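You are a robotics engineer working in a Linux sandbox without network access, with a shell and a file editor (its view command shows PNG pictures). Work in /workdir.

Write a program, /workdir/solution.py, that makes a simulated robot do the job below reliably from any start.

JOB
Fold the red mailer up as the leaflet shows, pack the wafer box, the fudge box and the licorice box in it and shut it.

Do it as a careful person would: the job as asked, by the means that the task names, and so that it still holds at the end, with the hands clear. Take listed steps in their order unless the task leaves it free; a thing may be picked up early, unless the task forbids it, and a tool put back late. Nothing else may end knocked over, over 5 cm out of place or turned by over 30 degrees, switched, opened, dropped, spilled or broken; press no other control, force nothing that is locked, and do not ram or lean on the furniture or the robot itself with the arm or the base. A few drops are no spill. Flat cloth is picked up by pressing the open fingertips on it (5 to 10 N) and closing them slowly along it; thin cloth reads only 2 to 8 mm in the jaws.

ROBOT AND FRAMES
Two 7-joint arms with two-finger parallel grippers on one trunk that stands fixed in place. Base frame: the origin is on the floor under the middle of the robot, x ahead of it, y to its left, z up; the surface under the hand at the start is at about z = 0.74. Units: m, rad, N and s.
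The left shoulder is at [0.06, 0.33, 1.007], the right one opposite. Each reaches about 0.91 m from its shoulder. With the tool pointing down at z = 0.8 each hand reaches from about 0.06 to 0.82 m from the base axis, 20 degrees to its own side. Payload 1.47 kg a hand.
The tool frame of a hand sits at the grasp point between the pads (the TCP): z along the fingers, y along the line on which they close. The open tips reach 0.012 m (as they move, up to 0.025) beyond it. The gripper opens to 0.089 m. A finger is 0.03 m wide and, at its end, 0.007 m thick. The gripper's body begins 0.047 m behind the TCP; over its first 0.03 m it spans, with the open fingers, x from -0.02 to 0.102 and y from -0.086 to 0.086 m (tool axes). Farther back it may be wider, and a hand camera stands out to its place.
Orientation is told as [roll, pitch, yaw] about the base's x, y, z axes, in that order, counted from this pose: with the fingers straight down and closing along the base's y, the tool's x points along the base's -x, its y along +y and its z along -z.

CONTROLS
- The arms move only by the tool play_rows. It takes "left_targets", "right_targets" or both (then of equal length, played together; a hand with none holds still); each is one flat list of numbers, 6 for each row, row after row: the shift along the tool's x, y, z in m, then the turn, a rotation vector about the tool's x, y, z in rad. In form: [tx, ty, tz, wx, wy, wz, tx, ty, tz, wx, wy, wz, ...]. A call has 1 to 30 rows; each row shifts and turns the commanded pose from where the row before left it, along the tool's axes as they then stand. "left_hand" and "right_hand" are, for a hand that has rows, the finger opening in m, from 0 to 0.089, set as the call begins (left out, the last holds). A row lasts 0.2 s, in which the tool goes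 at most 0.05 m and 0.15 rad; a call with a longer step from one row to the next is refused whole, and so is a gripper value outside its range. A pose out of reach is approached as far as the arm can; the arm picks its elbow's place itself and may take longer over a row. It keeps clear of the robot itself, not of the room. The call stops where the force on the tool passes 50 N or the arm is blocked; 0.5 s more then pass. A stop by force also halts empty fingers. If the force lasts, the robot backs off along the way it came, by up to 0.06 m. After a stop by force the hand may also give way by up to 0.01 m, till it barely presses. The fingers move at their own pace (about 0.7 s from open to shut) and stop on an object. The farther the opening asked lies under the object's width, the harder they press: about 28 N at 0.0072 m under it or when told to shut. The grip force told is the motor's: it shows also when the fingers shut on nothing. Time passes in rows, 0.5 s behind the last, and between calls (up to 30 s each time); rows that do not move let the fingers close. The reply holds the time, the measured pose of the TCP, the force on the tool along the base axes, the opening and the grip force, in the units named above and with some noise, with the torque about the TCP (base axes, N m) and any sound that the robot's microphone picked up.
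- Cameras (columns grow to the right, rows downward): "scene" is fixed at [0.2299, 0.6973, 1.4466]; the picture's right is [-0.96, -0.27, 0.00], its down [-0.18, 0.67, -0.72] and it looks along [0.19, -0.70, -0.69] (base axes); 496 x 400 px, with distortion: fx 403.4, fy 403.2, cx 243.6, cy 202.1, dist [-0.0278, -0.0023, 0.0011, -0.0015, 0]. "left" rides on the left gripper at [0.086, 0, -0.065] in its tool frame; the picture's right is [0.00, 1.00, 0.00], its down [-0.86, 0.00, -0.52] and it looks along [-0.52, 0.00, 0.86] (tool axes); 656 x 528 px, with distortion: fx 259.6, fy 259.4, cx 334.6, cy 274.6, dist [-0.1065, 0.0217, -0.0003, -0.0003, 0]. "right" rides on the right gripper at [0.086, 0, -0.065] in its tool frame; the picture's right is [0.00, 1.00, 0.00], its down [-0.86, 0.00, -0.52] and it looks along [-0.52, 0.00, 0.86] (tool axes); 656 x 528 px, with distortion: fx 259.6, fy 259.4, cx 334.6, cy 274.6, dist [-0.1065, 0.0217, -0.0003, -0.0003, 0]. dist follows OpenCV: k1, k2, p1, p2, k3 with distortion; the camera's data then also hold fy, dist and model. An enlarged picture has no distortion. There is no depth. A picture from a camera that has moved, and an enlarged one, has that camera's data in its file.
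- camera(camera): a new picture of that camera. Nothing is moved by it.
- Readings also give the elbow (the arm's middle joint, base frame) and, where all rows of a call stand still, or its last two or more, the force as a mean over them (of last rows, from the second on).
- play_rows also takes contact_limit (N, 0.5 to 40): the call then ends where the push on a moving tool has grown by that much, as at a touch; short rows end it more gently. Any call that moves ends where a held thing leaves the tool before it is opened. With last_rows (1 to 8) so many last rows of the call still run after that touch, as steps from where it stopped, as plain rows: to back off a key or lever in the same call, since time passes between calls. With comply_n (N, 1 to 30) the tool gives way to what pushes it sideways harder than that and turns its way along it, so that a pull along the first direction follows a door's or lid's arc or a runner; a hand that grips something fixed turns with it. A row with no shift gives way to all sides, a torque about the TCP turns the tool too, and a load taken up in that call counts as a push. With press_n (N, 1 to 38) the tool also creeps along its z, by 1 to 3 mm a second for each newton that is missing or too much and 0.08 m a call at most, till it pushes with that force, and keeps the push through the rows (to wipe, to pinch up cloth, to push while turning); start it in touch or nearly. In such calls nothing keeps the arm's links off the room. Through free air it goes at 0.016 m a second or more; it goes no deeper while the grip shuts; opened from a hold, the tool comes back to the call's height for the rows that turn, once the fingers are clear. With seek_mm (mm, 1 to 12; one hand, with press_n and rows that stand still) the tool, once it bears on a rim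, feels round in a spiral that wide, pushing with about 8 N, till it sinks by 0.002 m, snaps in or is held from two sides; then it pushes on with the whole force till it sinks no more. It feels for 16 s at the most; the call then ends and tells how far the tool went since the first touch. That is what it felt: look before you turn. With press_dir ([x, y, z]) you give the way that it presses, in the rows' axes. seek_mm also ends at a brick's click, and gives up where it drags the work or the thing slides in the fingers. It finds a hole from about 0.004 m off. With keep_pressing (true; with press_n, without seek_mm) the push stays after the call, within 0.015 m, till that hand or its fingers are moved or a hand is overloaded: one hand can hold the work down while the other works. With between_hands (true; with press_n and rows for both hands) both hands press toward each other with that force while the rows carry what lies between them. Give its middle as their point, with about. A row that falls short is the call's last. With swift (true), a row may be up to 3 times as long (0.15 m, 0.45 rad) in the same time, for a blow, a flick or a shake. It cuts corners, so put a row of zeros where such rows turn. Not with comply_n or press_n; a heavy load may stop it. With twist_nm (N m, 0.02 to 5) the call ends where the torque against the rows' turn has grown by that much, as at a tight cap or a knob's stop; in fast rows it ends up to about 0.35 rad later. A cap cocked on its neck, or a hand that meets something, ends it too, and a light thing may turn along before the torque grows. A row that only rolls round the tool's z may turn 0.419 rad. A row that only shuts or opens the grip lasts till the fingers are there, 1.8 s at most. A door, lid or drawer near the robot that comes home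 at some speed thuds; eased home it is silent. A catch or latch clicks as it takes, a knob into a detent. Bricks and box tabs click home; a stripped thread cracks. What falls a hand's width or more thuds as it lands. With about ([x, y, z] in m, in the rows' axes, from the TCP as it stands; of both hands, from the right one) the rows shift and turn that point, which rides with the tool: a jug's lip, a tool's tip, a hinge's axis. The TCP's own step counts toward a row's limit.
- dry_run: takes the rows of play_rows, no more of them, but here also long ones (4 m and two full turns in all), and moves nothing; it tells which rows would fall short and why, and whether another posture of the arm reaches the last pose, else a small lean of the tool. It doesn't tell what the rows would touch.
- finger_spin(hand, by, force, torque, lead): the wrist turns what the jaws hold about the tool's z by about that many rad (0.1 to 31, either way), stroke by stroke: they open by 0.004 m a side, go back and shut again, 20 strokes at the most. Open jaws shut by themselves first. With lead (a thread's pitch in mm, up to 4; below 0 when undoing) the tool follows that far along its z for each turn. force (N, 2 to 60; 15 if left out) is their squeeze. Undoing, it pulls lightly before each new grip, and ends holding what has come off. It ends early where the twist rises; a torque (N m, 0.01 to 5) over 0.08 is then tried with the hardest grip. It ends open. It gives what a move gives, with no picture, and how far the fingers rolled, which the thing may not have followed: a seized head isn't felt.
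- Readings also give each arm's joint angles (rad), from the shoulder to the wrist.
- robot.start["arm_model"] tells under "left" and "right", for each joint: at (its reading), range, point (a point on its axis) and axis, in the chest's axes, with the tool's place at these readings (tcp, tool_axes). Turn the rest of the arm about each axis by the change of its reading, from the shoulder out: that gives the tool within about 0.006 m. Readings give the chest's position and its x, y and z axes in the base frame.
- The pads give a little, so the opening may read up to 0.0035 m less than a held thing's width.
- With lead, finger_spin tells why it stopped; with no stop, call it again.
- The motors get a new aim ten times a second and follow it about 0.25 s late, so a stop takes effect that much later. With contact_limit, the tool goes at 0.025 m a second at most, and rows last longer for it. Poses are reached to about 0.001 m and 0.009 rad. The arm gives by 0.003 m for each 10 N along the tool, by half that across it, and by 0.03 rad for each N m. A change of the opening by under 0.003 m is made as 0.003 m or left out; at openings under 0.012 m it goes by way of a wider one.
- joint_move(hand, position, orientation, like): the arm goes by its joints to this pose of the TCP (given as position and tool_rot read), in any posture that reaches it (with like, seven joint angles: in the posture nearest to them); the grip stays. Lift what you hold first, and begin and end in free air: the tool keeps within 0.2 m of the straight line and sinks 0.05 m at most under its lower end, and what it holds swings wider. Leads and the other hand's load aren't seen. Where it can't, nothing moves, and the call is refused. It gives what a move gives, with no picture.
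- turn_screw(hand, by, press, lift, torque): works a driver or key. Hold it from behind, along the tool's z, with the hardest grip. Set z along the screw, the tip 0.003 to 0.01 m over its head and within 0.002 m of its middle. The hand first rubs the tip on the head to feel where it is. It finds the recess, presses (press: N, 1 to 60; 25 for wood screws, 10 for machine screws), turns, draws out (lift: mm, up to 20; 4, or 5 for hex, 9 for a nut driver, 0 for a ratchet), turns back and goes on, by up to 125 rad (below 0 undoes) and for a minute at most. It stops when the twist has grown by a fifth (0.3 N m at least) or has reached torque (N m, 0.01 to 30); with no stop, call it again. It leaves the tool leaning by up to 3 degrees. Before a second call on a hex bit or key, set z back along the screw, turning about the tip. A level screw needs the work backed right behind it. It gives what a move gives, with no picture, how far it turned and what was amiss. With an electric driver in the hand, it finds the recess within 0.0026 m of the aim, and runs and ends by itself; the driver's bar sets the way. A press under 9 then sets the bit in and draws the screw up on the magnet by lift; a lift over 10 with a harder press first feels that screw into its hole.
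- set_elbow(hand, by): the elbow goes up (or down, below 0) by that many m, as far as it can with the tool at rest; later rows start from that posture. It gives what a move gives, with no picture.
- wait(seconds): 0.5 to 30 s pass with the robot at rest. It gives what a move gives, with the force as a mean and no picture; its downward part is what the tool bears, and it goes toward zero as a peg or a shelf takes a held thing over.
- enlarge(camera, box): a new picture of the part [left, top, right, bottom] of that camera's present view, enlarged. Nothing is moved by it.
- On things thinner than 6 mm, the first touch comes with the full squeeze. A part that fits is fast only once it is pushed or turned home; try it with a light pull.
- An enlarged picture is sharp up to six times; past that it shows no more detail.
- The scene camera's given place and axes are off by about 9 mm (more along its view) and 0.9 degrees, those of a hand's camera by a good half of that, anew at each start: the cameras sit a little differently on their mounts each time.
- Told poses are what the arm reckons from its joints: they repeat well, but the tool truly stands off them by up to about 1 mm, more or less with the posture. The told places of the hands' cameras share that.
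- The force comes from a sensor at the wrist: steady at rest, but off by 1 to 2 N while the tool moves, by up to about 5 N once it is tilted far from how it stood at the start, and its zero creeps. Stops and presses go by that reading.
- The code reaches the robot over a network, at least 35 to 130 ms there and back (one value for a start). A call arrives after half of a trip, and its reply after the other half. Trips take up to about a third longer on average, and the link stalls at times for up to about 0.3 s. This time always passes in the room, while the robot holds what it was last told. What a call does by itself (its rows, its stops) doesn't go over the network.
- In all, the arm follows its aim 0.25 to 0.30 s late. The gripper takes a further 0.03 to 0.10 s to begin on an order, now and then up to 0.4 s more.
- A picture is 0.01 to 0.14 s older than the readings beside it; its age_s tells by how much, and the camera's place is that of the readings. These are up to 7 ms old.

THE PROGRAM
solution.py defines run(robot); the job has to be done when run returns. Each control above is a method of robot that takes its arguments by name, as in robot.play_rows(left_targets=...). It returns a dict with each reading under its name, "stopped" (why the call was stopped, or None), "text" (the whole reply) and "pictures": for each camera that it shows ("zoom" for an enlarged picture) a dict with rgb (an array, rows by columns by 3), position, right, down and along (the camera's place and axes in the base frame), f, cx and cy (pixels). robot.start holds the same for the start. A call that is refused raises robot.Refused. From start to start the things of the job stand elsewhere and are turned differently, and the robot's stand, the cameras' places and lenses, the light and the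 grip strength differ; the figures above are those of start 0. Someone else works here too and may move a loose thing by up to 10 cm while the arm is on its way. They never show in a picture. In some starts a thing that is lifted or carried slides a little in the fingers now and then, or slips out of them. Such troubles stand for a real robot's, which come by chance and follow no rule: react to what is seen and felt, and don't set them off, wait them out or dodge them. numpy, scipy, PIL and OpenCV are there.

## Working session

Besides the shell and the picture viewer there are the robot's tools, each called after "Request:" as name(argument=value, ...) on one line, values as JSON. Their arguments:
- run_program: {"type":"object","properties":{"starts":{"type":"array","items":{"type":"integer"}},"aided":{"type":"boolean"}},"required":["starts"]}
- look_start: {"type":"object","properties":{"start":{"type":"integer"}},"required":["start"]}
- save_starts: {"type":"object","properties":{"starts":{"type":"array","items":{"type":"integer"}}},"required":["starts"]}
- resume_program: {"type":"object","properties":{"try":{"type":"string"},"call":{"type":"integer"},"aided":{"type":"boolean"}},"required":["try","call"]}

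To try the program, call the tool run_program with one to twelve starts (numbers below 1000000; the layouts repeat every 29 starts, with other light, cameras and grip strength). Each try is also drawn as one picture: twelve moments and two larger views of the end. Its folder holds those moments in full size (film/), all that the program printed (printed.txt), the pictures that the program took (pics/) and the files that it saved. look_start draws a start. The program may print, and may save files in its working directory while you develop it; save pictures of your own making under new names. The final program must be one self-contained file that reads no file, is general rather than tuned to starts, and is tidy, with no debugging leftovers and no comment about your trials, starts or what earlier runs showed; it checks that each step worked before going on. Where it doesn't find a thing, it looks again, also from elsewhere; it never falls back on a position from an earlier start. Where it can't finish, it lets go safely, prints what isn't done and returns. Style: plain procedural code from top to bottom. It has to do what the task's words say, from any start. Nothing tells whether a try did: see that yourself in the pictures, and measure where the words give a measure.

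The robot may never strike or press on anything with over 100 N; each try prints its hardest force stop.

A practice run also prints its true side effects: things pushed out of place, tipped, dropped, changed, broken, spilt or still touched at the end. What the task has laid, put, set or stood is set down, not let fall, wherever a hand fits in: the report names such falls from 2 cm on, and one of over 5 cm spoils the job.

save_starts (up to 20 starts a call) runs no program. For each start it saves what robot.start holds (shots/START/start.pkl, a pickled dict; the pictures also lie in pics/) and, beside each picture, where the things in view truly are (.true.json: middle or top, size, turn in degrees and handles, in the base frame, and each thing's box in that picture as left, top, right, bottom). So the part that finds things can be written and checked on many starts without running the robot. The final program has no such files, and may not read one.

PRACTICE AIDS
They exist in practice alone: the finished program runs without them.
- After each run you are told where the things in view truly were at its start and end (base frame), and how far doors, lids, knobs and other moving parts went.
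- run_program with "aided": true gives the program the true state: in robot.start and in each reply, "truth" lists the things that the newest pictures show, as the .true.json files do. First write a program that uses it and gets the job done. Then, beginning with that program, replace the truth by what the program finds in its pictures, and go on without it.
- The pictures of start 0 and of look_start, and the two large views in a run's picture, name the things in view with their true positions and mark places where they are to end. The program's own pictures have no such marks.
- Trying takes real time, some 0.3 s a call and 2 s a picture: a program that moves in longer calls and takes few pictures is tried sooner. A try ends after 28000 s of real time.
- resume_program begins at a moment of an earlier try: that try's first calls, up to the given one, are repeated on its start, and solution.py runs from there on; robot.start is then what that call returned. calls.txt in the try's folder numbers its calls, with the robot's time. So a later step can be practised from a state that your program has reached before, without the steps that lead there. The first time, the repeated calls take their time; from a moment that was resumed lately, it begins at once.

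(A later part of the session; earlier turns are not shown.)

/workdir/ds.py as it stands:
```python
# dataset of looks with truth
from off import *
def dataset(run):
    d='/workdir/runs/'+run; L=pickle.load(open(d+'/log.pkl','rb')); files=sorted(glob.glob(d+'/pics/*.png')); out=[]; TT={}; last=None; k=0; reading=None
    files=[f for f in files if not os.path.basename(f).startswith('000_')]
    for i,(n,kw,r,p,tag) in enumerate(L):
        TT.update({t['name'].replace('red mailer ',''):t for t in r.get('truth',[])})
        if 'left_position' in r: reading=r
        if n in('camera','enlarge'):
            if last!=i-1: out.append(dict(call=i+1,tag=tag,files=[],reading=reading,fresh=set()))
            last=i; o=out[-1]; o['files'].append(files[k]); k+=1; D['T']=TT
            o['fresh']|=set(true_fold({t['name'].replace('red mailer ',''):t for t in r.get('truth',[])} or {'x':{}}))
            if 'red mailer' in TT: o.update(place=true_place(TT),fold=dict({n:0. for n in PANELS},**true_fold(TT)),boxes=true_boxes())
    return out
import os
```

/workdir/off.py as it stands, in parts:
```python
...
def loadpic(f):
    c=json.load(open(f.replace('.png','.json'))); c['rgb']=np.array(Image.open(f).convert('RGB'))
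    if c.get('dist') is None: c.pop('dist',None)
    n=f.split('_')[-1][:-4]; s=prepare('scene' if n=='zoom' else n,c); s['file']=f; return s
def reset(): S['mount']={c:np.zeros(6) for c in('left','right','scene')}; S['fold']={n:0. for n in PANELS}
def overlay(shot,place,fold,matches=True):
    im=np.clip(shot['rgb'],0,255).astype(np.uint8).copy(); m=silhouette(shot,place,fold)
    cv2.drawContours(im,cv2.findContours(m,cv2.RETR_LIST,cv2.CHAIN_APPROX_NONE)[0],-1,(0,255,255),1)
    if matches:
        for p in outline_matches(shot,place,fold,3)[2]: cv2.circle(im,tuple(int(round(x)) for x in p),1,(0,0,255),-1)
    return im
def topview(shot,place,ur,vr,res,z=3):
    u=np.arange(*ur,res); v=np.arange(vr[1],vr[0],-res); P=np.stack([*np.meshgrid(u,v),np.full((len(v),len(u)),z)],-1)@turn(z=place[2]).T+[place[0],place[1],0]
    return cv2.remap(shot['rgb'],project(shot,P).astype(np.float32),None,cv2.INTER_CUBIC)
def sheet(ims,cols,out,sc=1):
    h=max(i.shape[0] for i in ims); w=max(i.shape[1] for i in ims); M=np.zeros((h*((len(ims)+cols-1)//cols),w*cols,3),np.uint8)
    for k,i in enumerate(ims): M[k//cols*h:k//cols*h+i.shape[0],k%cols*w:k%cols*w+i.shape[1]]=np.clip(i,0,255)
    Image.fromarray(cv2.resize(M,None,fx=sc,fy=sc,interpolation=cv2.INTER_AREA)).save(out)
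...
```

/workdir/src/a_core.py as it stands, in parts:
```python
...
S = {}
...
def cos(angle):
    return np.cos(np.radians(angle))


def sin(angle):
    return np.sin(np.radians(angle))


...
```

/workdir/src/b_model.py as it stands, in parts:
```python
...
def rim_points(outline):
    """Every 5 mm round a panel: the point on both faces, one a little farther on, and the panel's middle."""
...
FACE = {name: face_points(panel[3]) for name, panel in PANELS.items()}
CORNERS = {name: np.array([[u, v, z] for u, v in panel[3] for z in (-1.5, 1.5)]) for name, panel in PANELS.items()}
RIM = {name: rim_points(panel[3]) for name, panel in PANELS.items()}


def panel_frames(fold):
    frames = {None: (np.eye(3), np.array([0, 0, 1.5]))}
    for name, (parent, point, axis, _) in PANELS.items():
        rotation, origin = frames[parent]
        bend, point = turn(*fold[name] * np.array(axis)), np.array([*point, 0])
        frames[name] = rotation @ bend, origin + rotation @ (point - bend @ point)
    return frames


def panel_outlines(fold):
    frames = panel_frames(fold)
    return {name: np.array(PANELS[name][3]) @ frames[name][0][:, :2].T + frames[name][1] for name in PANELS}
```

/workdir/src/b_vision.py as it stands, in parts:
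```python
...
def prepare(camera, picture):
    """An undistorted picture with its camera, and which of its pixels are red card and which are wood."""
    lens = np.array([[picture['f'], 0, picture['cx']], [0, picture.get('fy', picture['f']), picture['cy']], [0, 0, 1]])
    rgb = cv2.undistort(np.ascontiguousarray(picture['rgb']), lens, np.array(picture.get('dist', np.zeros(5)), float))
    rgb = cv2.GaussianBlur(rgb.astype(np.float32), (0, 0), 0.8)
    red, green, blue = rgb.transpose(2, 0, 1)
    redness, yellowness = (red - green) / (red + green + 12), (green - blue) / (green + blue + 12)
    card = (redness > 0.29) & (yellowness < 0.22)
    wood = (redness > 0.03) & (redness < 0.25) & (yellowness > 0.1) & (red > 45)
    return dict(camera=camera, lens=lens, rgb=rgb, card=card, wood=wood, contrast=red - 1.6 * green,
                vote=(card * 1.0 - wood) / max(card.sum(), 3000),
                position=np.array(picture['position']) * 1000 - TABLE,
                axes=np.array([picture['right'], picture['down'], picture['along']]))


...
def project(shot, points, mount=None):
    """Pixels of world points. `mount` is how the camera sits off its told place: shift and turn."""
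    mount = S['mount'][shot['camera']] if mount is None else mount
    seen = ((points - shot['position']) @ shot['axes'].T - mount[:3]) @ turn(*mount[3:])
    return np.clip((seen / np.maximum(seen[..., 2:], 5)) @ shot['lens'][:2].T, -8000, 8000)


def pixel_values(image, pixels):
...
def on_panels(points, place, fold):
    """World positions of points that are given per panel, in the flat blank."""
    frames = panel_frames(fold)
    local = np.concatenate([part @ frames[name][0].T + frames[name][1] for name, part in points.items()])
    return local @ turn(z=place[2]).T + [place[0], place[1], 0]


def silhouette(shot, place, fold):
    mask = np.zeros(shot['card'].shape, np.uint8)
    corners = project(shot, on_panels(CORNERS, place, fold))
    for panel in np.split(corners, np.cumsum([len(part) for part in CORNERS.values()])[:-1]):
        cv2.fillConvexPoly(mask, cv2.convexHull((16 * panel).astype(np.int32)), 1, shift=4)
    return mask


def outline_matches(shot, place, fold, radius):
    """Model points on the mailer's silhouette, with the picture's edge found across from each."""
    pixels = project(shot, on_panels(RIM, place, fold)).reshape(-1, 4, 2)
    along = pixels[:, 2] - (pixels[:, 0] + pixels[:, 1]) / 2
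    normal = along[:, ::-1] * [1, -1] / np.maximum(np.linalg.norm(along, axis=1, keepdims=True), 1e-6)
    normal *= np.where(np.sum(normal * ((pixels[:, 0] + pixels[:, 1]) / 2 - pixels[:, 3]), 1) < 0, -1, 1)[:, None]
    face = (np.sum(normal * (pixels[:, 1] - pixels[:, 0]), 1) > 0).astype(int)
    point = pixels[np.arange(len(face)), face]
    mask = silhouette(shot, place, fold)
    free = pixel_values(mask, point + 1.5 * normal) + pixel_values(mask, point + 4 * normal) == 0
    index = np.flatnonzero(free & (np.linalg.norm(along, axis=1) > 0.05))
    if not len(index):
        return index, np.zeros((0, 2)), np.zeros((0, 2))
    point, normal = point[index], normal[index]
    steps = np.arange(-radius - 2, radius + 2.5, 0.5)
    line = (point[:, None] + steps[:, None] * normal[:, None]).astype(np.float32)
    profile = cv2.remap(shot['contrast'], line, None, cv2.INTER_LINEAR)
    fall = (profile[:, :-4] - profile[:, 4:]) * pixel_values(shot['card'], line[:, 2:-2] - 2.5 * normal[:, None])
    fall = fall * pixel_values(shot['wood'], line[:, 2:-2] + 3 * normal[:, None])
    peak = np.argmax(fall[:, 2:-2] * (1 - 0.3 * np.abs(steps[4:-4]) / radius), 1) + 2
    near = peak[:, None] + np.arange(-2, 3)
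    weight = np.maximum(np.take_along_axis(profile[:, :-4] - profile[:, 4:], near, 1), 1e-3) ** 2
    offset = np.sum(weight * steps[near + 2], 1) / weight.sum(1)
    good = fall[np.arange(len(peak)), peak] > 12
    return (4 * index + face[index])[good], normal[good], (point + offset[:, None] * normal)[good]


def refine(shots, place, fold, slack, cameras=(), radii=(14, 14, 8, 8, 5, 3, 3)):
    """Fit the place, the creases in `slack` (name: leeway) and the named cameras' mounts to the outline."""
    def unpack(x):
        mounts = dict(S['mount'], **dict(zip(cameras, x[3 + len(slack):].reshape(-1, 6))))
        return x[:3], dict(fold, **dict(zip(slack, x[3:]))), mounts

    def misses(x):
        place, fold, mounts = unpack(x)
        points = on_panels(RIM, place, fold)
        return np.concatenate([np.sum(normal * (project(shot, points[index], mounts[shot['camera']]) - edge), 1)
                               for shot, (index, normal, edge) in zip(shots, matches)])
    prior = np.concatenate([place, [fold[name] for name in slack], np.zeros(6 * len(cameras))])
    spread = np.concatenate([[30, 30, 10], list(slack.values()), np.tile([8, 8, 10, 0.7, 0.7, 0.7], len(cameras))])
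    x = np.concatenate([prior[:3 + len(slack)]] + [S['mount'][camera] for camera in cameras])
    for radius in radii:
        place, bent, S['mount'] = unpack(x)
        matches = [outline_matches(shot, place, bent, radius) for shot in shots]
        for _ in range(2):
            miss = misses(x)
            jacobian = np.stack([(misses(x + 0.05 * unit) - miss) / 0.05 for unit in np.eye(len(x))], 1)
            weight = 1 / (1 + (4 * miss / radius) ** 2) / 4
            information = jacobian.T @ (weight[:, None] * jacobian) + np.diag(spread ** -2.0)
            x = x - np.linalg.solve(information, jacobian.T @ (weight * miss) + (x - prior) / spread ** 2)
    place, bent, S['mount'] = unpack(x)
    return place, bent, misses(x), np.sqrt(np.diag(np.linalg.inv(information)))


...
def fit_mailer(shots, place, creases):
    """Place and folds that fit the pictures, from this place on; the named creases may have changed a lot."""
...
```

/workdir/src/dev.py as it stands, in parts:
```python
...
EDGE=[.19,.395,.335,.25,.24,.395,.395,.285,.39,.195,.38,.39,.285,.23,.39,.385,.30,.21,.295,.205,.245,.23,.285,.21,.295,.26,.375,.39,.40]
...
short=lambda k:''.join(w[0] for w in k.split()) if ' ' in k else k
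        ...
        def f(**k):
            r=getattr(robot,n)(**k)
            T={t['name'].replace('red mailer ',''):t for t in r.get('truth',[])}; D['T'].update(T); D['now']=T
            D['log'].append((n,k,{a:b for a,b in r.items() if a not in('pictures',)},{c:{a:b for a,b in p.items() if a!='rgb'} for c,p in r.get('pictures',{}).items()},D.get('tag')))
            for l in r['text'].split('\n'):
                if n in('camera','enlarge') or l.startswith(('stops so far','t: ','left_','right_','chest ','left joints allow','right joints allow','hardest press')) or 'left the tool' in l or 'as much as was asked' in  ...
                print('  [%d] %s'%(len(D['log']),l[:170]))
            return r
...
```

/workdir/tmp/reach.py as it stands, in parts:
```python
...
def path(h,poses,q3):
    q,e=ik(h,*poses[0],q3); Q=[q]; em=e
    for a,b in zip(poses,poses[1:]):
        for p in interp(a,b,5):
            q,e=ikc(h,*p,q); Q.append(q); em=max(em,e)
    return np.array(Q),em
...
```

```bash
cd /workdir && cat > tmp/v2.py <<'E'
import sys; sys.path.insert(0,'/workdir')
from ds import *
rng=np.random.default_rng(1)
def calib(run,DS):
    reset(); sv=[o for o in DS if o['tag']=='survey']; nxt=DS[len(sv)]
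    shots=[loadpic(f) for o in sv+[nxt] for f in o['files']]+[loadpic(f) for f in glob.glob('/workdir/runs/%s/pics/000_*.png'%run)]
    refine(shots,sv[0]['place'],S['fold'],{},('left','right','scene'))
    return len(sv)
def usable(o):
    shots=[loadpic(f) for f in o['files'][:3]]
    return [s for k,s in enumerate(shots) if k!=1 or s['position'][2]>230]
if __name__=='__main__':
  for run in sys.argv[1:]:
    DS=dataset(run); n=calib(run,DS); last=DS[0]['fold']
    for i,o in enumerate(DS[n:],n):
        shots=usable(o); creases=()
        for k,v in o['fold'].items():
            if abs(v-last[k])>20: S['fold'][k]=v+rng.uniform(-5,5)
        last=o['fold']
        if o['tag'].startswith('lift_edge'):
            creases={'fold_front_wall':('front',),'start_back_wall':('back',),'raise_side':(shots[0]['camera']+' inner',)}[o['tag'].split(':')[1]]
        t=time.time(); p,S['fold'],good,wrong=fit_mailer(shots,o['place']+rng.uniform(-1,1,3)*[6,6,2],creases)
        err={short(k):'%.0f/%.0f'%(S['fold'][k],o['fold'][k]) for k in o['fresh'] if abs(S['fold'][k]-o['fold'][k])>4}
        print(i,o['tag'][:24],len(shots),(p-o['place']).round(1),good,'%.3f'%wrong,' '.join(a+'='+b for a,b in err.items()),*['%s:%.1f/%.1f'%(short(k),S['fold'][k],o['fold'][k]) for k in creases])
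E
python3 tmp/v2.py 085_start1
```

```text
4 approach:pin 3 [-0.1 -0.3  0.1] 646 0.010 
5 slide_to:fold_walls 3 [-0.8 -0.1  0.1] 618 0.014 
6 approach:pin 3 [-0.8 -0.2  0.1] 639 0.010 
7 slide_to:fold_walls 3 [-0.2  0.7  0.1] 623 0.013 
8 approach:pin 3 [-0.2  0.7  0.1] 617 0.013 
9 slide_to:fold_walls 3 [-0.6  0.6 -0.4] 611 0.012 
10 approach:pin 3 [-0.6  0.5 -0.3] 609 0.014 
11 slide_to:fold_walls 3 [-0.1  0.7  0.2] 612 0.012 
12 approach:pin 3 [-0.1  0.9  0.1] 634 0.009 
13 approach:fold_front_wall 2 [-0.7 -0.8  0.2] 293 0.009 
14 lift_edge:fold_front_wal 2 [-0.2  0.4  0.1] 305 0.010  front:8.7/7.5
15 fold_front_wall:fold_wal 2 [-0.2 -1.2  0.2] 271 0.025 lfe=-1/-16
16 approach:pin 3 [-0.6  0.1 -0. ] 563 0.014 
17 slide_to:fold_walls 3 [-0.4  0.7 -0.2] 595 0.016 
18 approach:pin 2 [ 0.5  0.2 -0. ] 365 0.035 
19 approach:start_back_wall 2 [ 0.6 -0.2 -0. ] 215 0.005 
20 lift_edge:start_back_wal 2 [-0.1  0.5 -0.3] 170 0.004  back:0.1/0.1
21 lift_edge:start_back_wal 2 [-0.1  0.7 -0.3] 164 0.003  back:3.0/3.9
22 start_back_wall:fold_wal 2 [0.3 0.  0. ] 359 0.010 
23 approach:pin 3 [ 0.3 -0.1 -0.1] 664 0.009 lfe=-11/-16
24 approach:fold_back_wall 2 [ 0.5 -0.3 -0.2] 292 0.008 
25 approach:pin 3 [ 0.7 -0.1 -0. ] 523 0.036 lfe=-2/-16
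26 approach:fold_ear 2 [ 1.  -0.6 -0.1] 327 0.146 lfe=-2/-16 rbe=-2/-8
27 approach:fold_ear 2 [ 0.3 -1.2  0.4] 321 0.051 lbe=-3/-8 lfe=-6/-16 rbe=104/100
28 fold_ears:job 2 [-0.3 -1.2  0.2] 343 0.031 
29 approach:pin 3 [0.3 0.  0.1] 660 0.036 rbe=106/100
30 approach:fold_ear 2 [-3.9  0.3 -1. ] 371 0.047 lbe=-3/-8 front=91/86 rbe=106/100
31 approach:fold_ear 2 [-1.2  0.3 -0. ] 357 0.058 rbe=106/100
32 fold_ears:job 2 [-1.3  0.5  0. ] 382 0.016 rbe=106/100
33 approach:raise_side 2 [-0.2  0.1 -0.1] 166 0.062 rbe=106/100
34 lift_edge:raise_side 2 [-1.7  0.1 -0.3] 202 0.011 rbe=106/100 lid=3/-1 li:4.8/4.3
35 raise_side:fold_sides 2 [-1.7  0.6 -0. ] 239 0.022 front=89/84 rbe=106/100 lid=4/-1
36 approach:pin 3 [-0.3 -0.1 -0.2] 508 0.046 lbe=105/99
37 approach:raise_side 2 [-0.2 -0.8  0.1] 298 0.064 lbe=105/99 rfe=98/94 rbe=107/100
38 lift_edge:raise_side 2 [ 0.2 -0.9  0.1] 231 0.015 lbe=105/99 rbe=107/100 ri:4.0/3.9
39 lift_edge:raise_side 2 [-0.4 -1.1  0.3] 219 0.013 lbe=105/99 rbe=107/100 ri:7.2/5.9
40 raise_side:fold_sides 2 [-0.2 -1.3  0. ] 262 0.054 lbe=105/99 rfe=98/94 rbe=107/100
41 approach:roll_side 2 [-0.9 -2.  -0.1] 341 0.054 lbe=105/99 rfe=98/94 rbe=107/100
42 approach:roll_side 2 [0.9 1.4 0.9] 287 0.034 lbe=105/99 rfe=98/89 rbe=107/89
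43 pack:job 3 [ 0.9 -0.7  0.9] 425 0.026 lbe=105/90 rfe=98/89
44 pack:job 3 [ 0.  -1.   0.2] 509 0.026 rfe=98/89
45 pack:job 3 [ 0.7 -0.8  0.8] 429 0.044 
46 pack:job 3 [ 0.3 -1.1  0.4] 469 0.069 rfe=99/89
47 pack:job 3 [ 0.7 -0.8  0.8] 425 0.157 
48 pack:job 3 [ 0.7 -0.  -0.1] 431 0.016 rfe=99/89 lfe=94/89
49 approach:pin 3 [-0.8 -0.3 -0.1] 433 0.122 lbe=105/90 lfe=94/89
50 approach:fold_wing 2 [ 0.2 -0.2  0.5] 270 0.178 rfe=99/89 tuck=-4/1
51 approach:pin 3 [ 0.5 -0.5  0.1] 565 0.079 rfe=99/89
52 approach:fold_tuck 2 [ 1.3 -0.9  0.6] 297 0.047 rfe=99/90 rbe=107/90 rw=102/98
53 approach:fold_wing 2 [ 0.1 -0.2 -0.1] 346 0.089 tuck=45/50 lfe=94/90 rw=102/98
54 approach:shut_lid 2 [ 1.3 -0.4 -0.1] 399 0.071 rw=102/98
55 close_mailer:job 3 [ 0.2 -0.2  0.4] 659 0.147 tuck=94/88 lfe=95/90 lid=84/92 rw=101/97
```

```bash
cd /workdir && cat > tmp/v3.py <<'E'
import sys; sys.path.insert(0,'/workdir'); sys.path.insert(0,'/workdir/tmp')
from v2 import *
run=sys.argv[1]; DS=dataset(run); calib(run,DS); ims=[]
for a in sys.argv[2:]:
    i,k=map(int,a.split(':')); o=DS[i]; s=loadpic(o['files'][k]); im=overlay(s,o['place'],o['fold'])
    m=silhouette(s,o['place'],o['fold'])>0; im[m&s['wood']]=(0,255,0); ims.append(im)
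sheet(ims,3,'tmp/a.png',0.8)
E
python3 tmp/v3.py 085_start1 26:0 30:0 47:0 50:0 55:0 55:1
```

```text
(no output)
```

View /workdir/tmp/a.png

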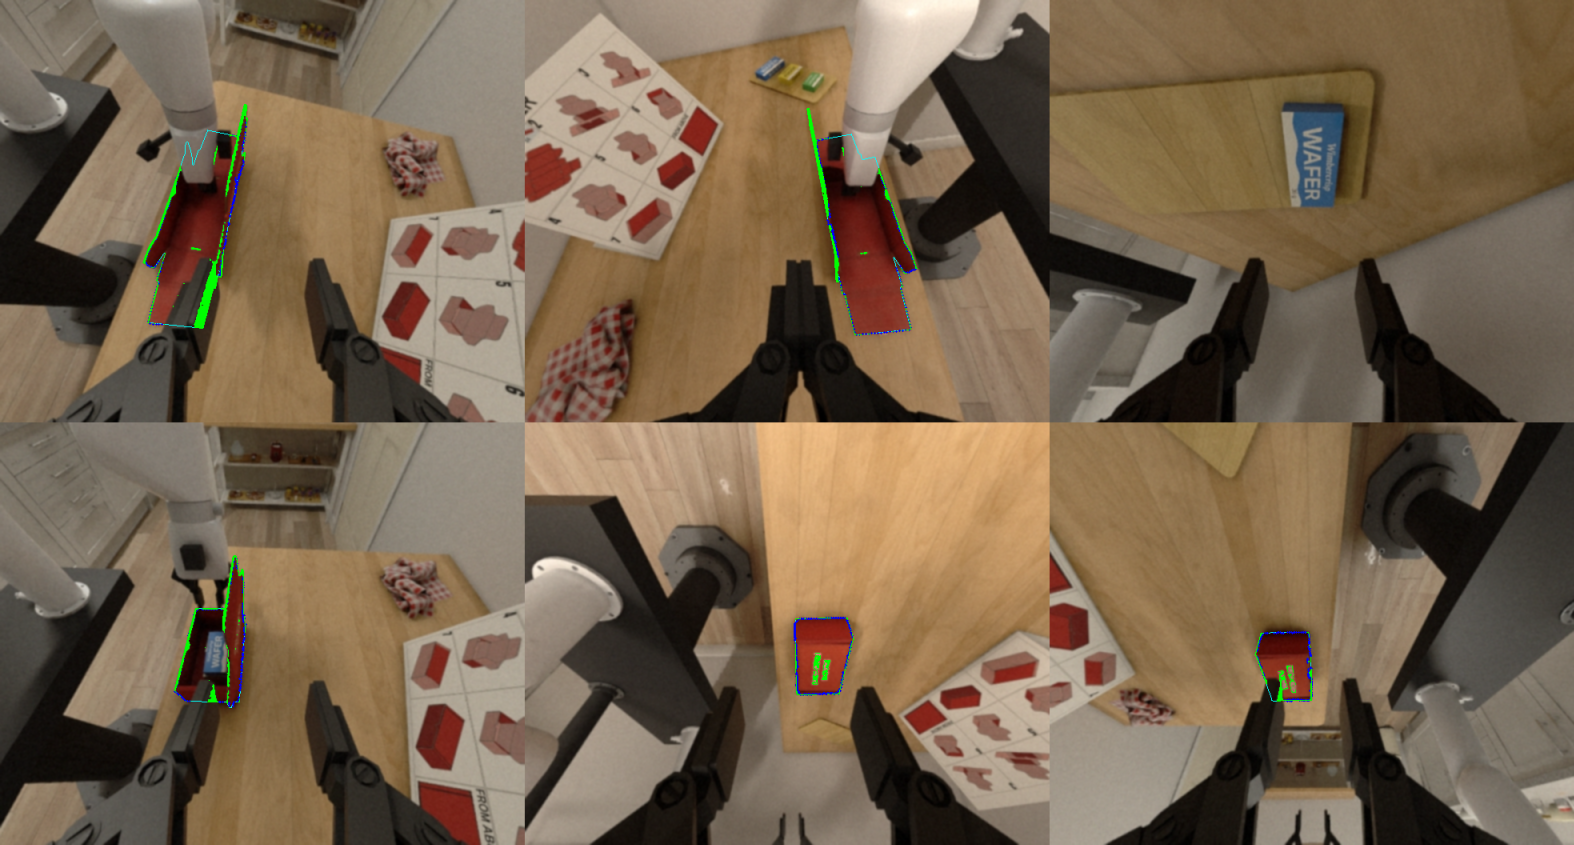

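```bash
cd /workdir && cp src/b_vision.py tmp/b_vision_v1.py && cp src/b_model.py tmp/b_model_v1.py && python3 - <<'E'
p='src/b_model.py'; s=open(p).read()
s=s.replace('''RIM = {name: rim_points(panel[3]) for name, panel in PANELS.items()}
''','''RIM = {name: rim_points(panel[3]) for name, panel in PANELS.items()}
CREASED = np.array([any(cv2.pointPolygonTest(np.float32(PANELS[other][3]), (u, v), True) > -0.1
                        for other in PANELS if PANELS[other][0] == name or PANELS[name][0] == other)
                    for name in PANELS for u, v, _ in RIM[name][::4]])
''')
open(p,'w').write(s)
p='src/b_vision.py'; s=open(p).read()
s=s.replace('''    pixels = project(shot, on_panels(RIM, place, fold)).reshape(-1, 4, 2)
''','''    points = on_panels(RIM, place, fold).reshape(-1, 4, 3)
    pixels = project(shot, points)
''')
s=s.replace('''    face = (np.sum(normal * (pixels[:, 1] - pixels[:, 0]), 1) > 0).astype(int)
    point = pixels[np.arange(len(face)), face]
    mask = silhouette(shot, place, fold)
    free = pixel_values(mask, point + 1.5 * normal) + pixel_values(mask, point + 4 * normal) == 0
''','''    outer = (np.sum(normal * (pixels[:, 1] - pixels[:, 0]), 1) > 0).astype(int)
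    face = np.where(CREASED, outer, np.sum((points[:, 1] - points[:, 0]) * (shot['position'] - points[:, 0]), 1) > 0)
    point, limit = pixels[np.arange(len(face)), face], pixels[np.arange(len(face)), outer]
    mask = silhouette(shot, place, fold)
    free = pixel_values(mask, limit + 1.5 * normal) + pixel_values(mask, limit + 4 * normal) == 0
''')
open(p,'w').write(s)
E
cat > tmp/v4.py <<'E'
import sys; sys.path.insert(0,'/workdir'); sys.path.insert(0,'/workdir/tmp')
from v2 import *
for run in sys.argv[1:]:
    DS=dataset(run); n=calib(run,DS); last=DS[0]['fold']; E=[]; out=[]; print(run,{c:m.round(1).tolist() for c,m in S['mount'].items()})
    for i,o in enumerate(DS[n:],n):
        shots=usable(o); creases=()
        for k,v in o['fold'].items():
            if abs(v-last[k])>12 or abs(v-S['fold'][k])>9: S['fold'][k]=v+rng.uniform(-4,4)
        last=o['fold']
        if o['tag'].startswith('lift_edge'):
            creases={'fold_front_wall':('front',),'start_back_wall':('back',),'raise_side':(shots[0]['camera']+' inner',)}[o['tag'].split(':')[1]]
        p,S['fold'],good,wrong=fit_mailer(shots,o['place']+rng.uniform(-1,1,3)*[6,6,2],creases); e=p-o['place']; E.append(e)
        if np.abs(e).max()>1.7 or abs(e[2])>0.8: out.append('%d %s %s'%(i,o['tag'][:20],e.round(1)))
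        for k in creases: out.append('%s:%.1f/%.1f'%(short(k),S['fold'][k],o['fold'][k]))
    print('  mean',np.mean(E,0).round(2).tolist(),'rms',np.sqrt(np.mean(np.square(E),0)).round(2).tolist()); print('  ',' | '.join(out))
E
python3 tmp/v4.py 085_start1 085_start17; cp src/b_vision.py tmp/b_vision_v2.py; cp tmp/b_vision_v1.py src/b_vision.py; python3 tmp/v4.py 085_start1 085_start17;  cp tmp/b_vision_v2.py src/b_vision.py
```

```text
085_start1 {'left': [-3.0, -2.5, 8.5, 0.4, 0.5, -0.2], 'right': [1.6, 0.4, 3.1, 0.1, 0.6, -0.6], 'scene': [-2.8, 3.1, 2.9, -0.4, -0.0, 0.3]}
  mean [0.04, -0.4, 0.09] rms [1.18, 1.2, 0.29]
   13 approach:fold_front_ [-3.2 -0.6  0.3] | 14 lift_edge:fold_front [-1.8  0.8 -0. ] | front:14.0/7.5 | 15 fold_front_wall:fold [-1.8 -2.3  0.2] | 18 approach:pin [2.7 0.2 0. ] | back:0.1/0.1 | back:2.3/3.9 | 27 approach:fold_ear [ 0.7 -2.4  0.3] | 28 fold_ears:job [ 0.2 -3.8  0.1] | 30 approach:fold_ear [-2.3  0.3 -0.5] | li:5.0/4.3 | 37 approach:raise_side [ 0.5 -1.8 -0. ] | 38 lift_edge:raise_side [ 0.7 -2.5  0. ] | ri:7.6/3.9 | 39 lift_edge:raise_side [ 0.1 -3.1  0.2] | ri:10.5/5.9 | 40 raise_side:fold_side [ 0.8 -2.8 -0.1] | 41 approach:roll_side [-2.3 -0.8 -0.1] | 44 pack:job [ 2.4 -0.8  0.5] | 46 pack:job [ 2.6 -1.1  0.6] | 50 approach:fold_wing [ 0.6 -2.   0.6] | 54 approach:shut_lid [ 1.7 -0.7 -0. ]
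085_start17 {'left': [-0.4, 0.9, -1.7, -0.4, -0.2, -0.6], 'right': [-1.6, 4.5, -10.5, 0.3, 0.4, 0.2], 'scene': [3.2, -4.4, 0.4, -1.0, 0.1, -0.5]}
  mean [0.01, -0.94, -0.04] rms [0.83, 1.11, 0.28]
   front:9.9/8.9 | back:-0.1/0.2 | back:2.9/3.9 | 19 approach:pin [-3.9  0.  -1. ] | li:6.5/5.6 | ri:2.8/1.7 | ri:6.5/5.8 | 42 approach:roll_side [-0.3 -2.5  0.1] | 43 pack:job [-0.3 -1.8  0.1] | 52 approach:fold_tuck [-2.5 -0.8 -1.4] | 54 approach:shut_lid [-1.  -1.9 -0. ]
085_start1 {'left': [-3.0, -2.7, 8.5, 0.4, 0.5, -0.2], 'right': [1.3, -3.2, 3.5, -0.2, 0.6, -0.5], 'scene': [-2.4, 4.3, 1.9, -0.3, -0.0, 0.3]}
  mean [-0.13, 0.0, 0.08] rms [0.86, 1.54, 0.34]
   front:8.7/7.5 | back:0.1/0.1 | back:3.0/3.9 | 30 approach:fold_ear [-3.9  0.3 -1. ] | li:4.9/4.3 | 35 raise_side:fold_side [-1.9 10.  -0.2] | ri:4.1/3.9 | ri:7.2/5.9 | 41 approach:roll_side [-1.  -1.9 -0.1] | 42 approach:roll_side [0.9 0.9 0.9] | 43 pack:job [ 0.8 -0.8  0.9] | 47 pack:job [ 0.7 -0.9  0.8]
085_start17 {'left': [-0.4, 0.7, -1.7, -0.5, -0.2, -0.6], 'right': [-1.1, 3.9, -10.3, 0.2, 0.3, 0.2], 'scene': [2.1, -0.7, -1.6, -0.8, 0.2, -0.6]}
  mean [-0.1, -0.78, -0.0] rms [0.88, 0.98, 0.3]
   front:9.7/8.9 | back:-0.1/0.2 | back:3.6/3.9 | 19 approach:pin [-4.3 -0.1 -0.9] | 30 approach:fold_ear [-2.1  0.4 -0.8] | li:6.2/5.6 | ri:2.5/1.7 | ri:6.2/5.8 | 41 approach:roll_side [ 0.1 -1.7 -0.1] | 42 approach:roll_side [-0.4 -2.4  0.1] | 52 approach:fold_tuck [-2.3  0.6 -1.3] | 54 approach:shut_lid [-1.1 -2.1  0. ]
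```

```bash
cd /workdir && cp tmp/b_vision_v1.py src/b_vision.py && python3 - <<'E'
p='src/b_model.py'; s=open(p).read()
i=s.index('CREASED'); j=s.index('def panel_frames')
s=s[:i]+'\n\n'+s[j:]
open(p,'w').write(s)
E
cat > tmp/v5.py <<'E'
import sys; sys.path.insert(0,'/workdir'); sys.path.insert(0,'/workdir/tmp')
from v2 import *
run=sys.argv[1]; DS=dataset(run); calib(run,DS); ims=[]
for a in sys.argv[2:]:
    o=DS[int(a)]; shots=usable(o); S['fold']=dict(o['fold']); p,f,good,wrong=fit_mailer(shots,o['place'],())
    print(a,p-o['place'],good,{short(k):'%.0f/%.0f'%(f[k],v) for k,v in o['fold'].items() if abs(f[k]-v)>2})
    for s in shots[:1]+shots[-1:]:
        im=np.clip(s['rgb']*1.3,0,255).astype(np.uint8); m=silhouette(s,p,f); ys,xs=np.nonzero(m); c=((xs.min()+xs.max())/2,(ys.min()+ys.max())/2); k=min(500/(np.ptp(xs)+20),700/(np.ptp(ys)+20))
        A=np.array([[k,0,250-k*c[0]],[0,k,350-k*c[1]]]); im=cv2.warpAffine(im,A,(500,700),flags=cv2.INTER_CUBIC)
        idx,nrm,edge=outline_matches(s,p,f,3); mp=project(s,on_panels(RIM,p,f)[idx])
        for q,e in zip(mp,edge):
            cv2.circle(im,tuple(int(round(x)) for x in A@[*q,1]),1,(0,255,255),-1); cv2.circle(im,tuple(int(round(x)) for x in A@[*e,1]),1,(0,0,255),-1)
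        ims.append(im)
sheet(ims,4,'tmp/a.png',0.8)
E
python3 tmp/v5.py 085_start1 30 35
```

```text
30 [-3.9  0.3 -1. ] 389 {'front': '91/86', 'lbe': '-5/-8'}
35 [-1.4  0.1  0.1] 232 {'front': '89/84', 'back': '83/85', 'lid': '3/-1'}
```

View /workdir/tmp/a.png

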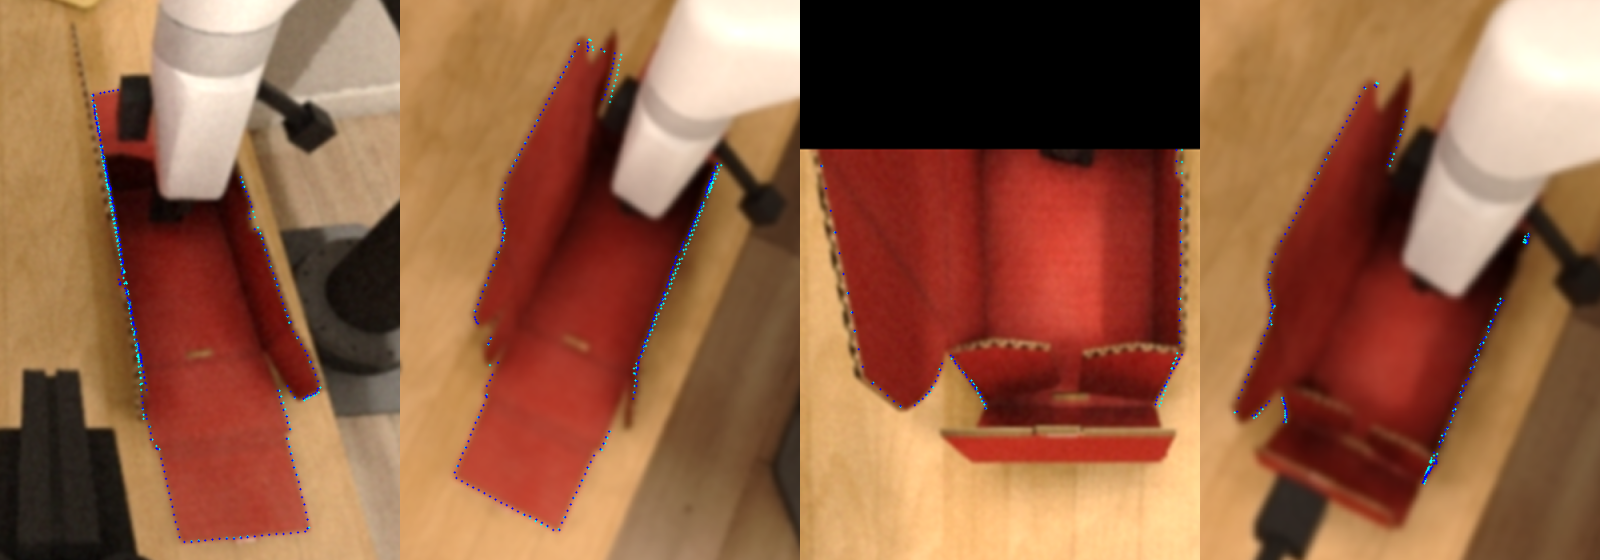

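```bash
cd /workdir && python3 - <<'E'
p='src/b_vision.py'; s=open(p).read()
s=s.replace('''    pixels = project(shot, on_panels(RIM, place, fold)).reshape(-1, 4, 2)
''','''    points = on_panels(RIM, place, fold).reshape(-1, 4, 3)
    pixels, sight = project(shot, points), shot['position'] - points[:, 0]
    facing = np.sum((points[:, 1] - points[:, 0]) * sight, 1) / np.linalg.norm(sight, axis=1) / 3
''')
s=s.replace('''    index = np.flatnonzero(free & (np.linalg.norm(along, axis=1) > 0.05))''','''    index = np.flatnonzero(free & (np.abs(facing) > 0.3))''')
open(p,'w').write(s)
E
python3 tmp/v4.py 085_start1 085_start17; sed -i 's/np.abs(facing) > 0.3/np.abs(facing) > 0.18/' src/b_vision.py;  python3 tmp/v4.py 085_start1 085_start17
```

```text
085_start1 {'left': [-3.0, -2.7, 8.5, 0.4, 0.5, -0.2], 'right': [1.3, -3.2, 3.5, -0.2, 0.6, -0.5], 'scene': [-2.4, 4.3, 1.9, -0.3, -0.0, 0.3]}
  mean [-0.19, 0.0, 0.04] rms [1.3, 1.44, 0.55]
   front:8.7/7.5 | back:0.1/0.1 | back:3.0/3.9 | 30 approach:fold_ear [-3.5  0.2 -1. ] | li:4.5/4.3 | 35 raise_side:fold_side [-7.3  9.1 -2.9] | ri:4.1/3.9 | ri:7.3/5.9 | 42 approach:roll_side [-0.3 -2.   0.5] | 43 pack:job [ 0.6 -0.8  1.2] | 45 pack:job [ 0.7 -0.7  1.1] | 47 pack:job [ 0.8 -0.7  1.1] | 54 approach:shut_lid [ 2.7 -0.  -0.2]
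085_start17 {'left': [-0.4, 0.7, -1.7, -0.5, -0.2, -0.6], 'right': [-1.1, 3.9, -10.3, 0.2, 0.3, 0.2], 'scene': [2.1, -0.7, -1.6, -0.8, 0.2, -0.6]}
  mean [-0.04, -0.73, 0.05] rms [0.78, 0.92, 0.22]
   front:9.7/8.9 | back:-0.0/0.2 | back:3.5/3.9 | 19 approach:pin [-4.6 -0.2 -0.9] | li:6.2/5.6 | ri:2.7/1.7 | ri:6.1/5.8 | 42 approach:roll_side [-0.2 -2.9  0.1] | 54 approach:shut_lid [-0.9 -2.2  0.1]
085_start1 {'left': [-3.0, -2.7, 8.5, 0.4, 0.5, -0.2], 'right': [1.3, -3.2, 3.5, -0.2, 0.6, -0.5], 'scene': [-2.4, 4.3, 1.9, -0.3, -0.0, 0.3]}
  mean [-0.19, -0.04, 0.1] rms [0.86, 1.52, 0.38]
   front:8.7/7.5 | back:0.1/0.1 | back:3.0/3.9 | 30 approach:fold_ear [-2.8  0.2 -0.7] | li:4.7/4.3 | 35 raise_side:fold_side [-3.5  9.8 -0.4] | ri:4.1/3.9 | ri:7.1/5.9 | 41 approach:roll_side [-1.2 -1.8 -0.1] | 42 approach:roll_side [0.4 0.2 0.9] | 43 pack:job [ 0.6 -0.8  1.2] | 45 pack:job [ 0.8 -0.8  1.1] | 47 pack:job [ 0.7 -0.8  1.1]
085_start17 {'left': [-0.4, 0.7, -1.7, -0.5, -0.2, -0.6], 'right': [-1.1, 3.9, -10.3, 0.2, 0.3, 0.2], 'scene': [2.1, -0.7, -1.6, -0.8, 0.2, -0.6]}
  mean [-0.02, -0.79, 0.04] rms [0.78, 0.93, 0.21]
   front:9.7/8.9 | back:-0.0/0.2 | back:3.5/3.9 | 19 approach:pin [-4.6 -0.2 -0.9] | li:6.2/5.6 | ri:2.7/1.7 | ri:6.1/5.8 | 42 approach:roll_side [-0.3 -2.5  0. ] | 54 approach:shut_lid [-0.8 -2.   0.1]
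```

```bash
cd /workdir && python3 - <<'E'
p='src/b_vision.py'; s=open(p).read()
s=s.replace("np.abs(facing) > 0.18","np.abs(facing) > 0.2")
s=s.replace('''    return dict(camera=camera, lens=lens, rgb=rgb, card=card, wood=wood, contrast=red - 1.6 * green,
                vote=(card * 1.0 - wood) / max(card.sum(), 3000),
''','''    bare = cv2.morphologyEx(wood.astype(np.uint8), cv2.MORPH_OPEN, np.ones((5, 5)))
    return dict(camera=camera, lens=lens, rgb=rgb, card=card, wood=wood, contrast=red - 1.6 * green, vote=card - 1.5 * bare,
''')
i=s.index('def refine'); s=s[:i]+'''def refine(shots, place, fold, slack, cameras=()):
    """Fit the place, the creases in `slack` (name: leeway) and the named cameras' mounts to the outline.

    Gives the place, the folds and, for each picture, how many points of the outline fit it to a pixel.
    """
    def unpack(x):
        mounts = dict(S['mount'], **dict(zip(cameras, x[3 + len(slack):].reshape(-1, 6))))
        return x[:3], dict(fold, **dict(zip(slack, x[3:]))), mounts

    def misses(x):
        place, fold, mounts = unpack(x)
        points = on_panels(RIM, place, fold)
        return [np.sum(normal * (project(shot, points[index], mounts[shot['camera']]) - edge), 1)
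                for shot, (index, normal, edge) in zip(shots, matches)]
    prior = np.concatenate([place, [fold[name] for name in slack], np.zeros(6 * len(cameras))])
    leeway = np.concatenate([[2, 2, 0.8], list(slack.values()), np.tile([8, 8, 10, 0.7, 0.7, 0.7], len(cameras))])
    x = np.concatenate([prior[:3 + len(slack)]] + [S['mount'][camera] for camera in cameras])
    for radius in (14, 14, 14, 8, 8, 5, 3, 3):
        place, bent, S['mount'] = unpack(x)
        matches = [outline_matches(shot, place, bent, radius) for shot in shots]
        for _ in range(2):
            miss = np.concatenate(misses(x))
            jacobian = np.stack([(np.concatenate(misses(x + 0.05 * unit)) - miss) / 0.05 for unit in np.eye(len(x))], 1)
            weight, spread = 0.1 / (1 + (4 * miss / radius) ** 2), np.maximum(leeway, 1.5 * np.abs(x - prior))
            information = jacobian.T @ (weight[:, None] * jacobian) + np.diag(spread ** -2.0)
            x = x - np.linalg.solve(information, jacobian.T @ (weight * miss) + (x - prior) / spread ** 2)
    place, bent, S['mount'] = unpack(x)
    return place, bent, [np.sum(np.abs(miss) < 1) for miss in misses(x)]


def agreement(shots, place, fold):
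    """How well a shape explains the pictures: the red that it covers counts for it and the wood against it."""
    return sum(np.sum(silhouette(shot, place, fold) * shot['vote']) / max(shot['card'].sum(), 3000) for shot in shots)


def search(shots, fold, xs, ys, yaws):
    """The place on this grid at which the most of the mailer falls on red and the least on wood."""
    spots = np.array([[x, y, 0] for x in xs for y in ys])
    scores = [sum(pixel_values(shot['vote'], project(shot, spots[:, None] + on_panels(FACE, (0, 0, yaw), fold))).sum(1)
                  for shot in shots) for yaw in yaws]
    k, spot = np.unravel_index(np.argmax(scores), np.shape(scores))
    return np.array([*spots[spot, :2], yaws[k]])


def fit_mailer(shots, place, creases):
    """Place and folds that fit the pictures, from this place on; the named creases may have changed a lot."""
    fold = dict(S['fold'])
    for name in creases:
        fold[name] = max([fold[name], *range(0, 124, 4)],
                         key=lambda a: agreement(shots, place, dict(fold, **{name: a})) - 1e-4 * abs(a - S['fold'][name]))
    outlines = panel_outlines(fold)
    slack = {name: 12 if name in creases else 5 for name in PANELS if name in creases or outlines[name][:, 2].max() > 4}
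    return refine(shots, place, fold, slack)


def locate(shots, creases=()):
    """Take the mailer's place and folds from these pictures. False if they do not show it well."""
    fits = [fit_mailer(shots, S['place'], creases)]
    x, y, yaw = S['place']
    guess = search(shots, fits[0][1], x + np.arange(-143, 144, 13), y + np.arange(-143, 144, 13), yaw + np.arange(-40, 41, 5))
    if np.linalg.norm((guess - fits[0][0]) / (10, 10, 4)) > 1:
        fits.append(fit_mailer(shots, guess, creases))
    scores = [agreement(shots, place, fold) + sum(fitting) / 3000 for place, fold, fitting in fits]
    place, fold, fitting = fits[int(scores[-1] > scores[0] + 0.03)]
    votes = np.concatenate([shot['vote'][silhouette(shot, place, fold) > 0] for shot in shots])
    S['debug'] = len(fits), np.round(scores, 2).tolist(), sum(fitting), np.sum(votes < 0) / (np.sum(votes > 0) + 1)
    if sum(fitting) < 80 or np.sum(votes < 0) > 0.15 * np.sum(votes > 0):
        return False
    S['place'], S['fold'] = place, fold
    return True
'''
open(p,'w').write(s)
E
cat > tmp/v6.py <<'E'
import sys; sys.path.insert(0,'/workdir'); sys.path.insert(0,'/workdir/tmp')
from v2 import *
jump=float(sys.argv[1])
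for run in sys.argv[2:]:
    DS=dataset(run); n=calib(run,DS); last=DS[0]['fold']; E=[]; out=[]; S['place']=DS[0]['place'].copy(); lp=S['place'].copy(); t=time.time(); G=[]
    for i,o in enumerate(DS[n:],n):
        shots=usable(o); creases=()
        for k,v in o['fold'].items():
            if abs(v-last[k])>12 or abs(v-S['fold'][k])>12: S['fold'][k]=v+rng.uniform(-4,4)
        last=o['fold']
        if np.abs(o['place']-lp).max()>10: S['place']=o['place']+rng.uniform(-12,12,3)
        if jump: a=rng.uniform(0,360); S['place']=o['place']+[jump*cos(a),jump*sin(a),rng.uniform(-1,1)*jump/4]
        lp=o['place']
        if o['tag'].startswith('lift_edge'):
            creases={'fold_front_wall':('front',),'start_back_wall':('back',),'raise_side':(shots[0]['camera']+' inner',)}[o['tag'].split(':')[1]]
        ok=locate(shots,creases); e=S['place']-o['place']; G.append(S['debug'][2:])
        if ok: E.append(e)
        if not ok or np.abs(e).max()>2 or abs(e[2])>0.9: out.append('%d %s %s %s'%(i,o['tag'][:20],e.round(1),'' if ok and np.abs(e).max()<4 else (ok,S['debug'])))
        for k in creases: out.append('%s:%.1f/%.1f'%(short(k),S['fold'][k],o['fold'][k]))
    print(run,'mean',np.mean(E,0).round(2).tolist(),'rms',np.sqrt(np.mean(np.square(E),0)).round(2).tolist(),'min fit %d max wrong %.3f'%(np.min(G,0)[0],np.max(G,0)[1]),'%.1fs'%((time.time()-t)/len(G))); print('  ',' | '.join(out))
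E
(python3 tmp/v6.py 0 085_start1 085_start17 > tmp/o1 &  python3 tmp/v6.py 25 085_start1 085_start17 > tmp/o2 & python3 tmp/v6.py 100 085_start1 085_start17 > tmp/o3; wait); cat tmp/o1 tmp/o2 tmp/o3; nproc
```

```text
085_start1 mean [-0.22, -0.27, 0.09] rms [0.64, 0.7, 0.3] min fit 129 max wrong 0.160 1.0s
   front:8.3/7.5 | back:0.1/0.1 | back:3.3/3.9 | 30 approach:fold_ear [-2.1  0.  -0.5]  | li:4.8/4.3 | ri:4.3/3.9 | ri:6.9/5.9 | 47 pack:job [ 0.5 -1.1  0.4] (False, (2, [0.94, 0.93], np.int64(286), np.float64(0.1595916174099946))) | 48 pack:job [ 0.9 -0.5  1.2] 
085_start17 mean [0.04, -0.9, 0.07] rms [0.38, 1.01, 0.18] min fit 52 max wrong 0.268 1.0s
   front:9.6/8.9 | back:-0.1/0.2 | back:3.5/3.9 | 19 approach:pin [7.7 4.4 6.9] (False, (2, [1.45, 1.16], np.int64(52), np.float64(0.26805105734425605))) | li:6.4/5.6 | ri:1.6/1.7 | ri:5.4/5.8 | 42 approach:roll_side [-0.7 -2.3 -0.2]  | 54 approach:shut_lid [-0.7 -2.3  0.1] 
085_start1 mean [-0.16, -0.27, 0.12] rms [0.76, 0.73, 0.4] min fit 122 max wrong 0.181 1.0s
   front:-7.7/7.5 | back:0.1/0.1 | back:3.7/3.9 | 30 approach:fold_ear [-3.1  0.2 -0.8]  | li:5.4/4.3 | ri:4.1/3.9 | ri:7.9/5.9 | 41 approach:roll_side [-1.2 -2.3 -0.1]  | 42 approach:roll_side [-1.2 25.   3.3] (False, (1, [0.99], np.int64(122), np.float64(0.18076942623367384))) | 43 pack:job [ 0.9 -0.7  1.6]  | 45 pack:job [ 0.8 -0.9  1.3]  | 47 pack:job [-16.8  18.5  -4.9] (False, (2, [0.94, 0.94], np.int64(288), np.float64(0.15944522094398453))) | 52 approach:fold_tuck [ 0.9 -0.8  0.9] 
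085_start17 mean [-0.06, -0.36, 0.05] rms [1.46, 2.87, 0.18] min fit 113 max wrong 0.112 1.0s
   front:9.6/8.9 | back:0.7/0.2 | back:4.0/3.9 | 19 approach:pin [-9.1 -0.5 -0.1] (True, (2, [1.98, 1.16], np.int64(375), np.float64(0.10484026731564106))) | 34 lift_edge:raise_side [ 3.8 18.8  0.1] (True, (2, [1.18, 1.51], np.int64(133), np.float64(0.11195573086202275))) | li:71.8/5.6 | ri:2.3/1.7 | ri:6.2/5.8 | 42 approach:roll_side [-0.4 -2.6 -0. ]  | 53 approach:fold_wing [ 1.1  2.1 -0.2]  | 54 approach:shut_lid [-0.9 -2.3  0.1] 
085_start1 mean [-0.17, -0.33, 0.12] rms [0.77, 2.52, 0.4] min fit 9 max wrong 0.274 1.2s
   front:8.7/7.5 | 18 approach:pin [-6.3 99.8 17. ] (False, (2, [-0.66, 1.25], np.int64(50), np.float64(0.06754975363153516))) | 20 lift_edge:start_back [   1.9 -100.   -17.6] (False, (2, [0.14, 0.73], np.int64(9), np.float64(0.2740293965222569))) | back:0.0/0.1 | back:3.8/3.9 | 30 approach:fold_ear [-2.7  0.  -0.7]  | 33 approach:raise_side [-53.4 -84.6 -12.7] (False, (2, [-0.25, -0.67], np.int64(10), np.float64(0.25632183908045975))) | li:4.4/4.3 | 35 raise_side:fold_side [-1.8  9.9 -0.7] (True, (2, [-2.36, 1.47], np.int64(117), np.float64(0.054044274859379626))) | ri:4.1/3.9 | 39 lift_edge:raise_side [ -1.2 -13.3   0.9] (True, (2, [-1.73, 1.35], np.int64(100), np.float64(0.11250825980487425))) | ri:62.1/5.9 | 42 approach:roll_side [  4.3  99.9 -12.2] (False, (2, [-0.74, 0.91], np.int64(118), np.float64(0.22240973713818143))) | 43 pack:job [ 0.7 -1.1  1.3]  | 45 pack:job [ 0.7 -0.9  1.2]  | 47 pack:job [-14.7 -98.9  -6.7] (False, (2, [-0.11, 0.94], np.int64(272), np.float64(0.15933770562305127)))
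085_start17 mean [0.06, -0.85, 0.06] rms [0.41, 1.01, 0.2] min fit 7 max wrong 0.386 1.1s
   front:9.5/8.9 | 16 lift_edge:start_back [ 93.2 -36.3 -14.9] (False, (2, [0.52, 0.84], np.int64(19), np.float64(0.12572652187213215))) | back:0.0/0.2 | back:3.6/3.9 | 19 approach:pin [-99.9   4.   23.6] (False, (2, [-0.22, 1.22], np.int64(114), np.float64(0.38571489028544825))) | 32 fold_ears:job [38.7 92.2  8.7] (False, (2, [-0.65, 0.95], np.int64(7), np.float64(0.06420834034910479))) | li:6.1/5.6 | ri:2.0/1.7 | 39 lift_edge:raise_side [ 56.2 -82.7  21.9] (False, (2, [-1.79, 0.24], np.int64(13), np.float64(0.25355871886120995))) | ri:2.0/5.8 | 42 approach:roll_side [-0.3 -2.5  0. ]  | 54 approach:shut_lid [-0.8 -2.2  0.1] 
2
```

```bash
cd /workdir && cat > tmp/t1.py <<'E'
import sys; sys.path.insert(0,'/workdir')
from off import *
ims=[]
for k in (0,5,12,19):
    shots=[loadpic(f) for f in sorted(glob.glob('/workdir/shots/%d/pics/*.png'%k))]
    for s in shots:
        im=topview(s,(0,0,0),(100,1000),(-520,560),3,0); cv2.line(im,(int((EDGE[k]*1000-100)/3),0),(int((EDGE[k]*1000-100)/3),20),(0,255,255),1); ims.append(im)
sheet(ims,6,'tmp/a.png',0.9)
E
python3 tmp/t1.py
```

```text
(no output)
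```

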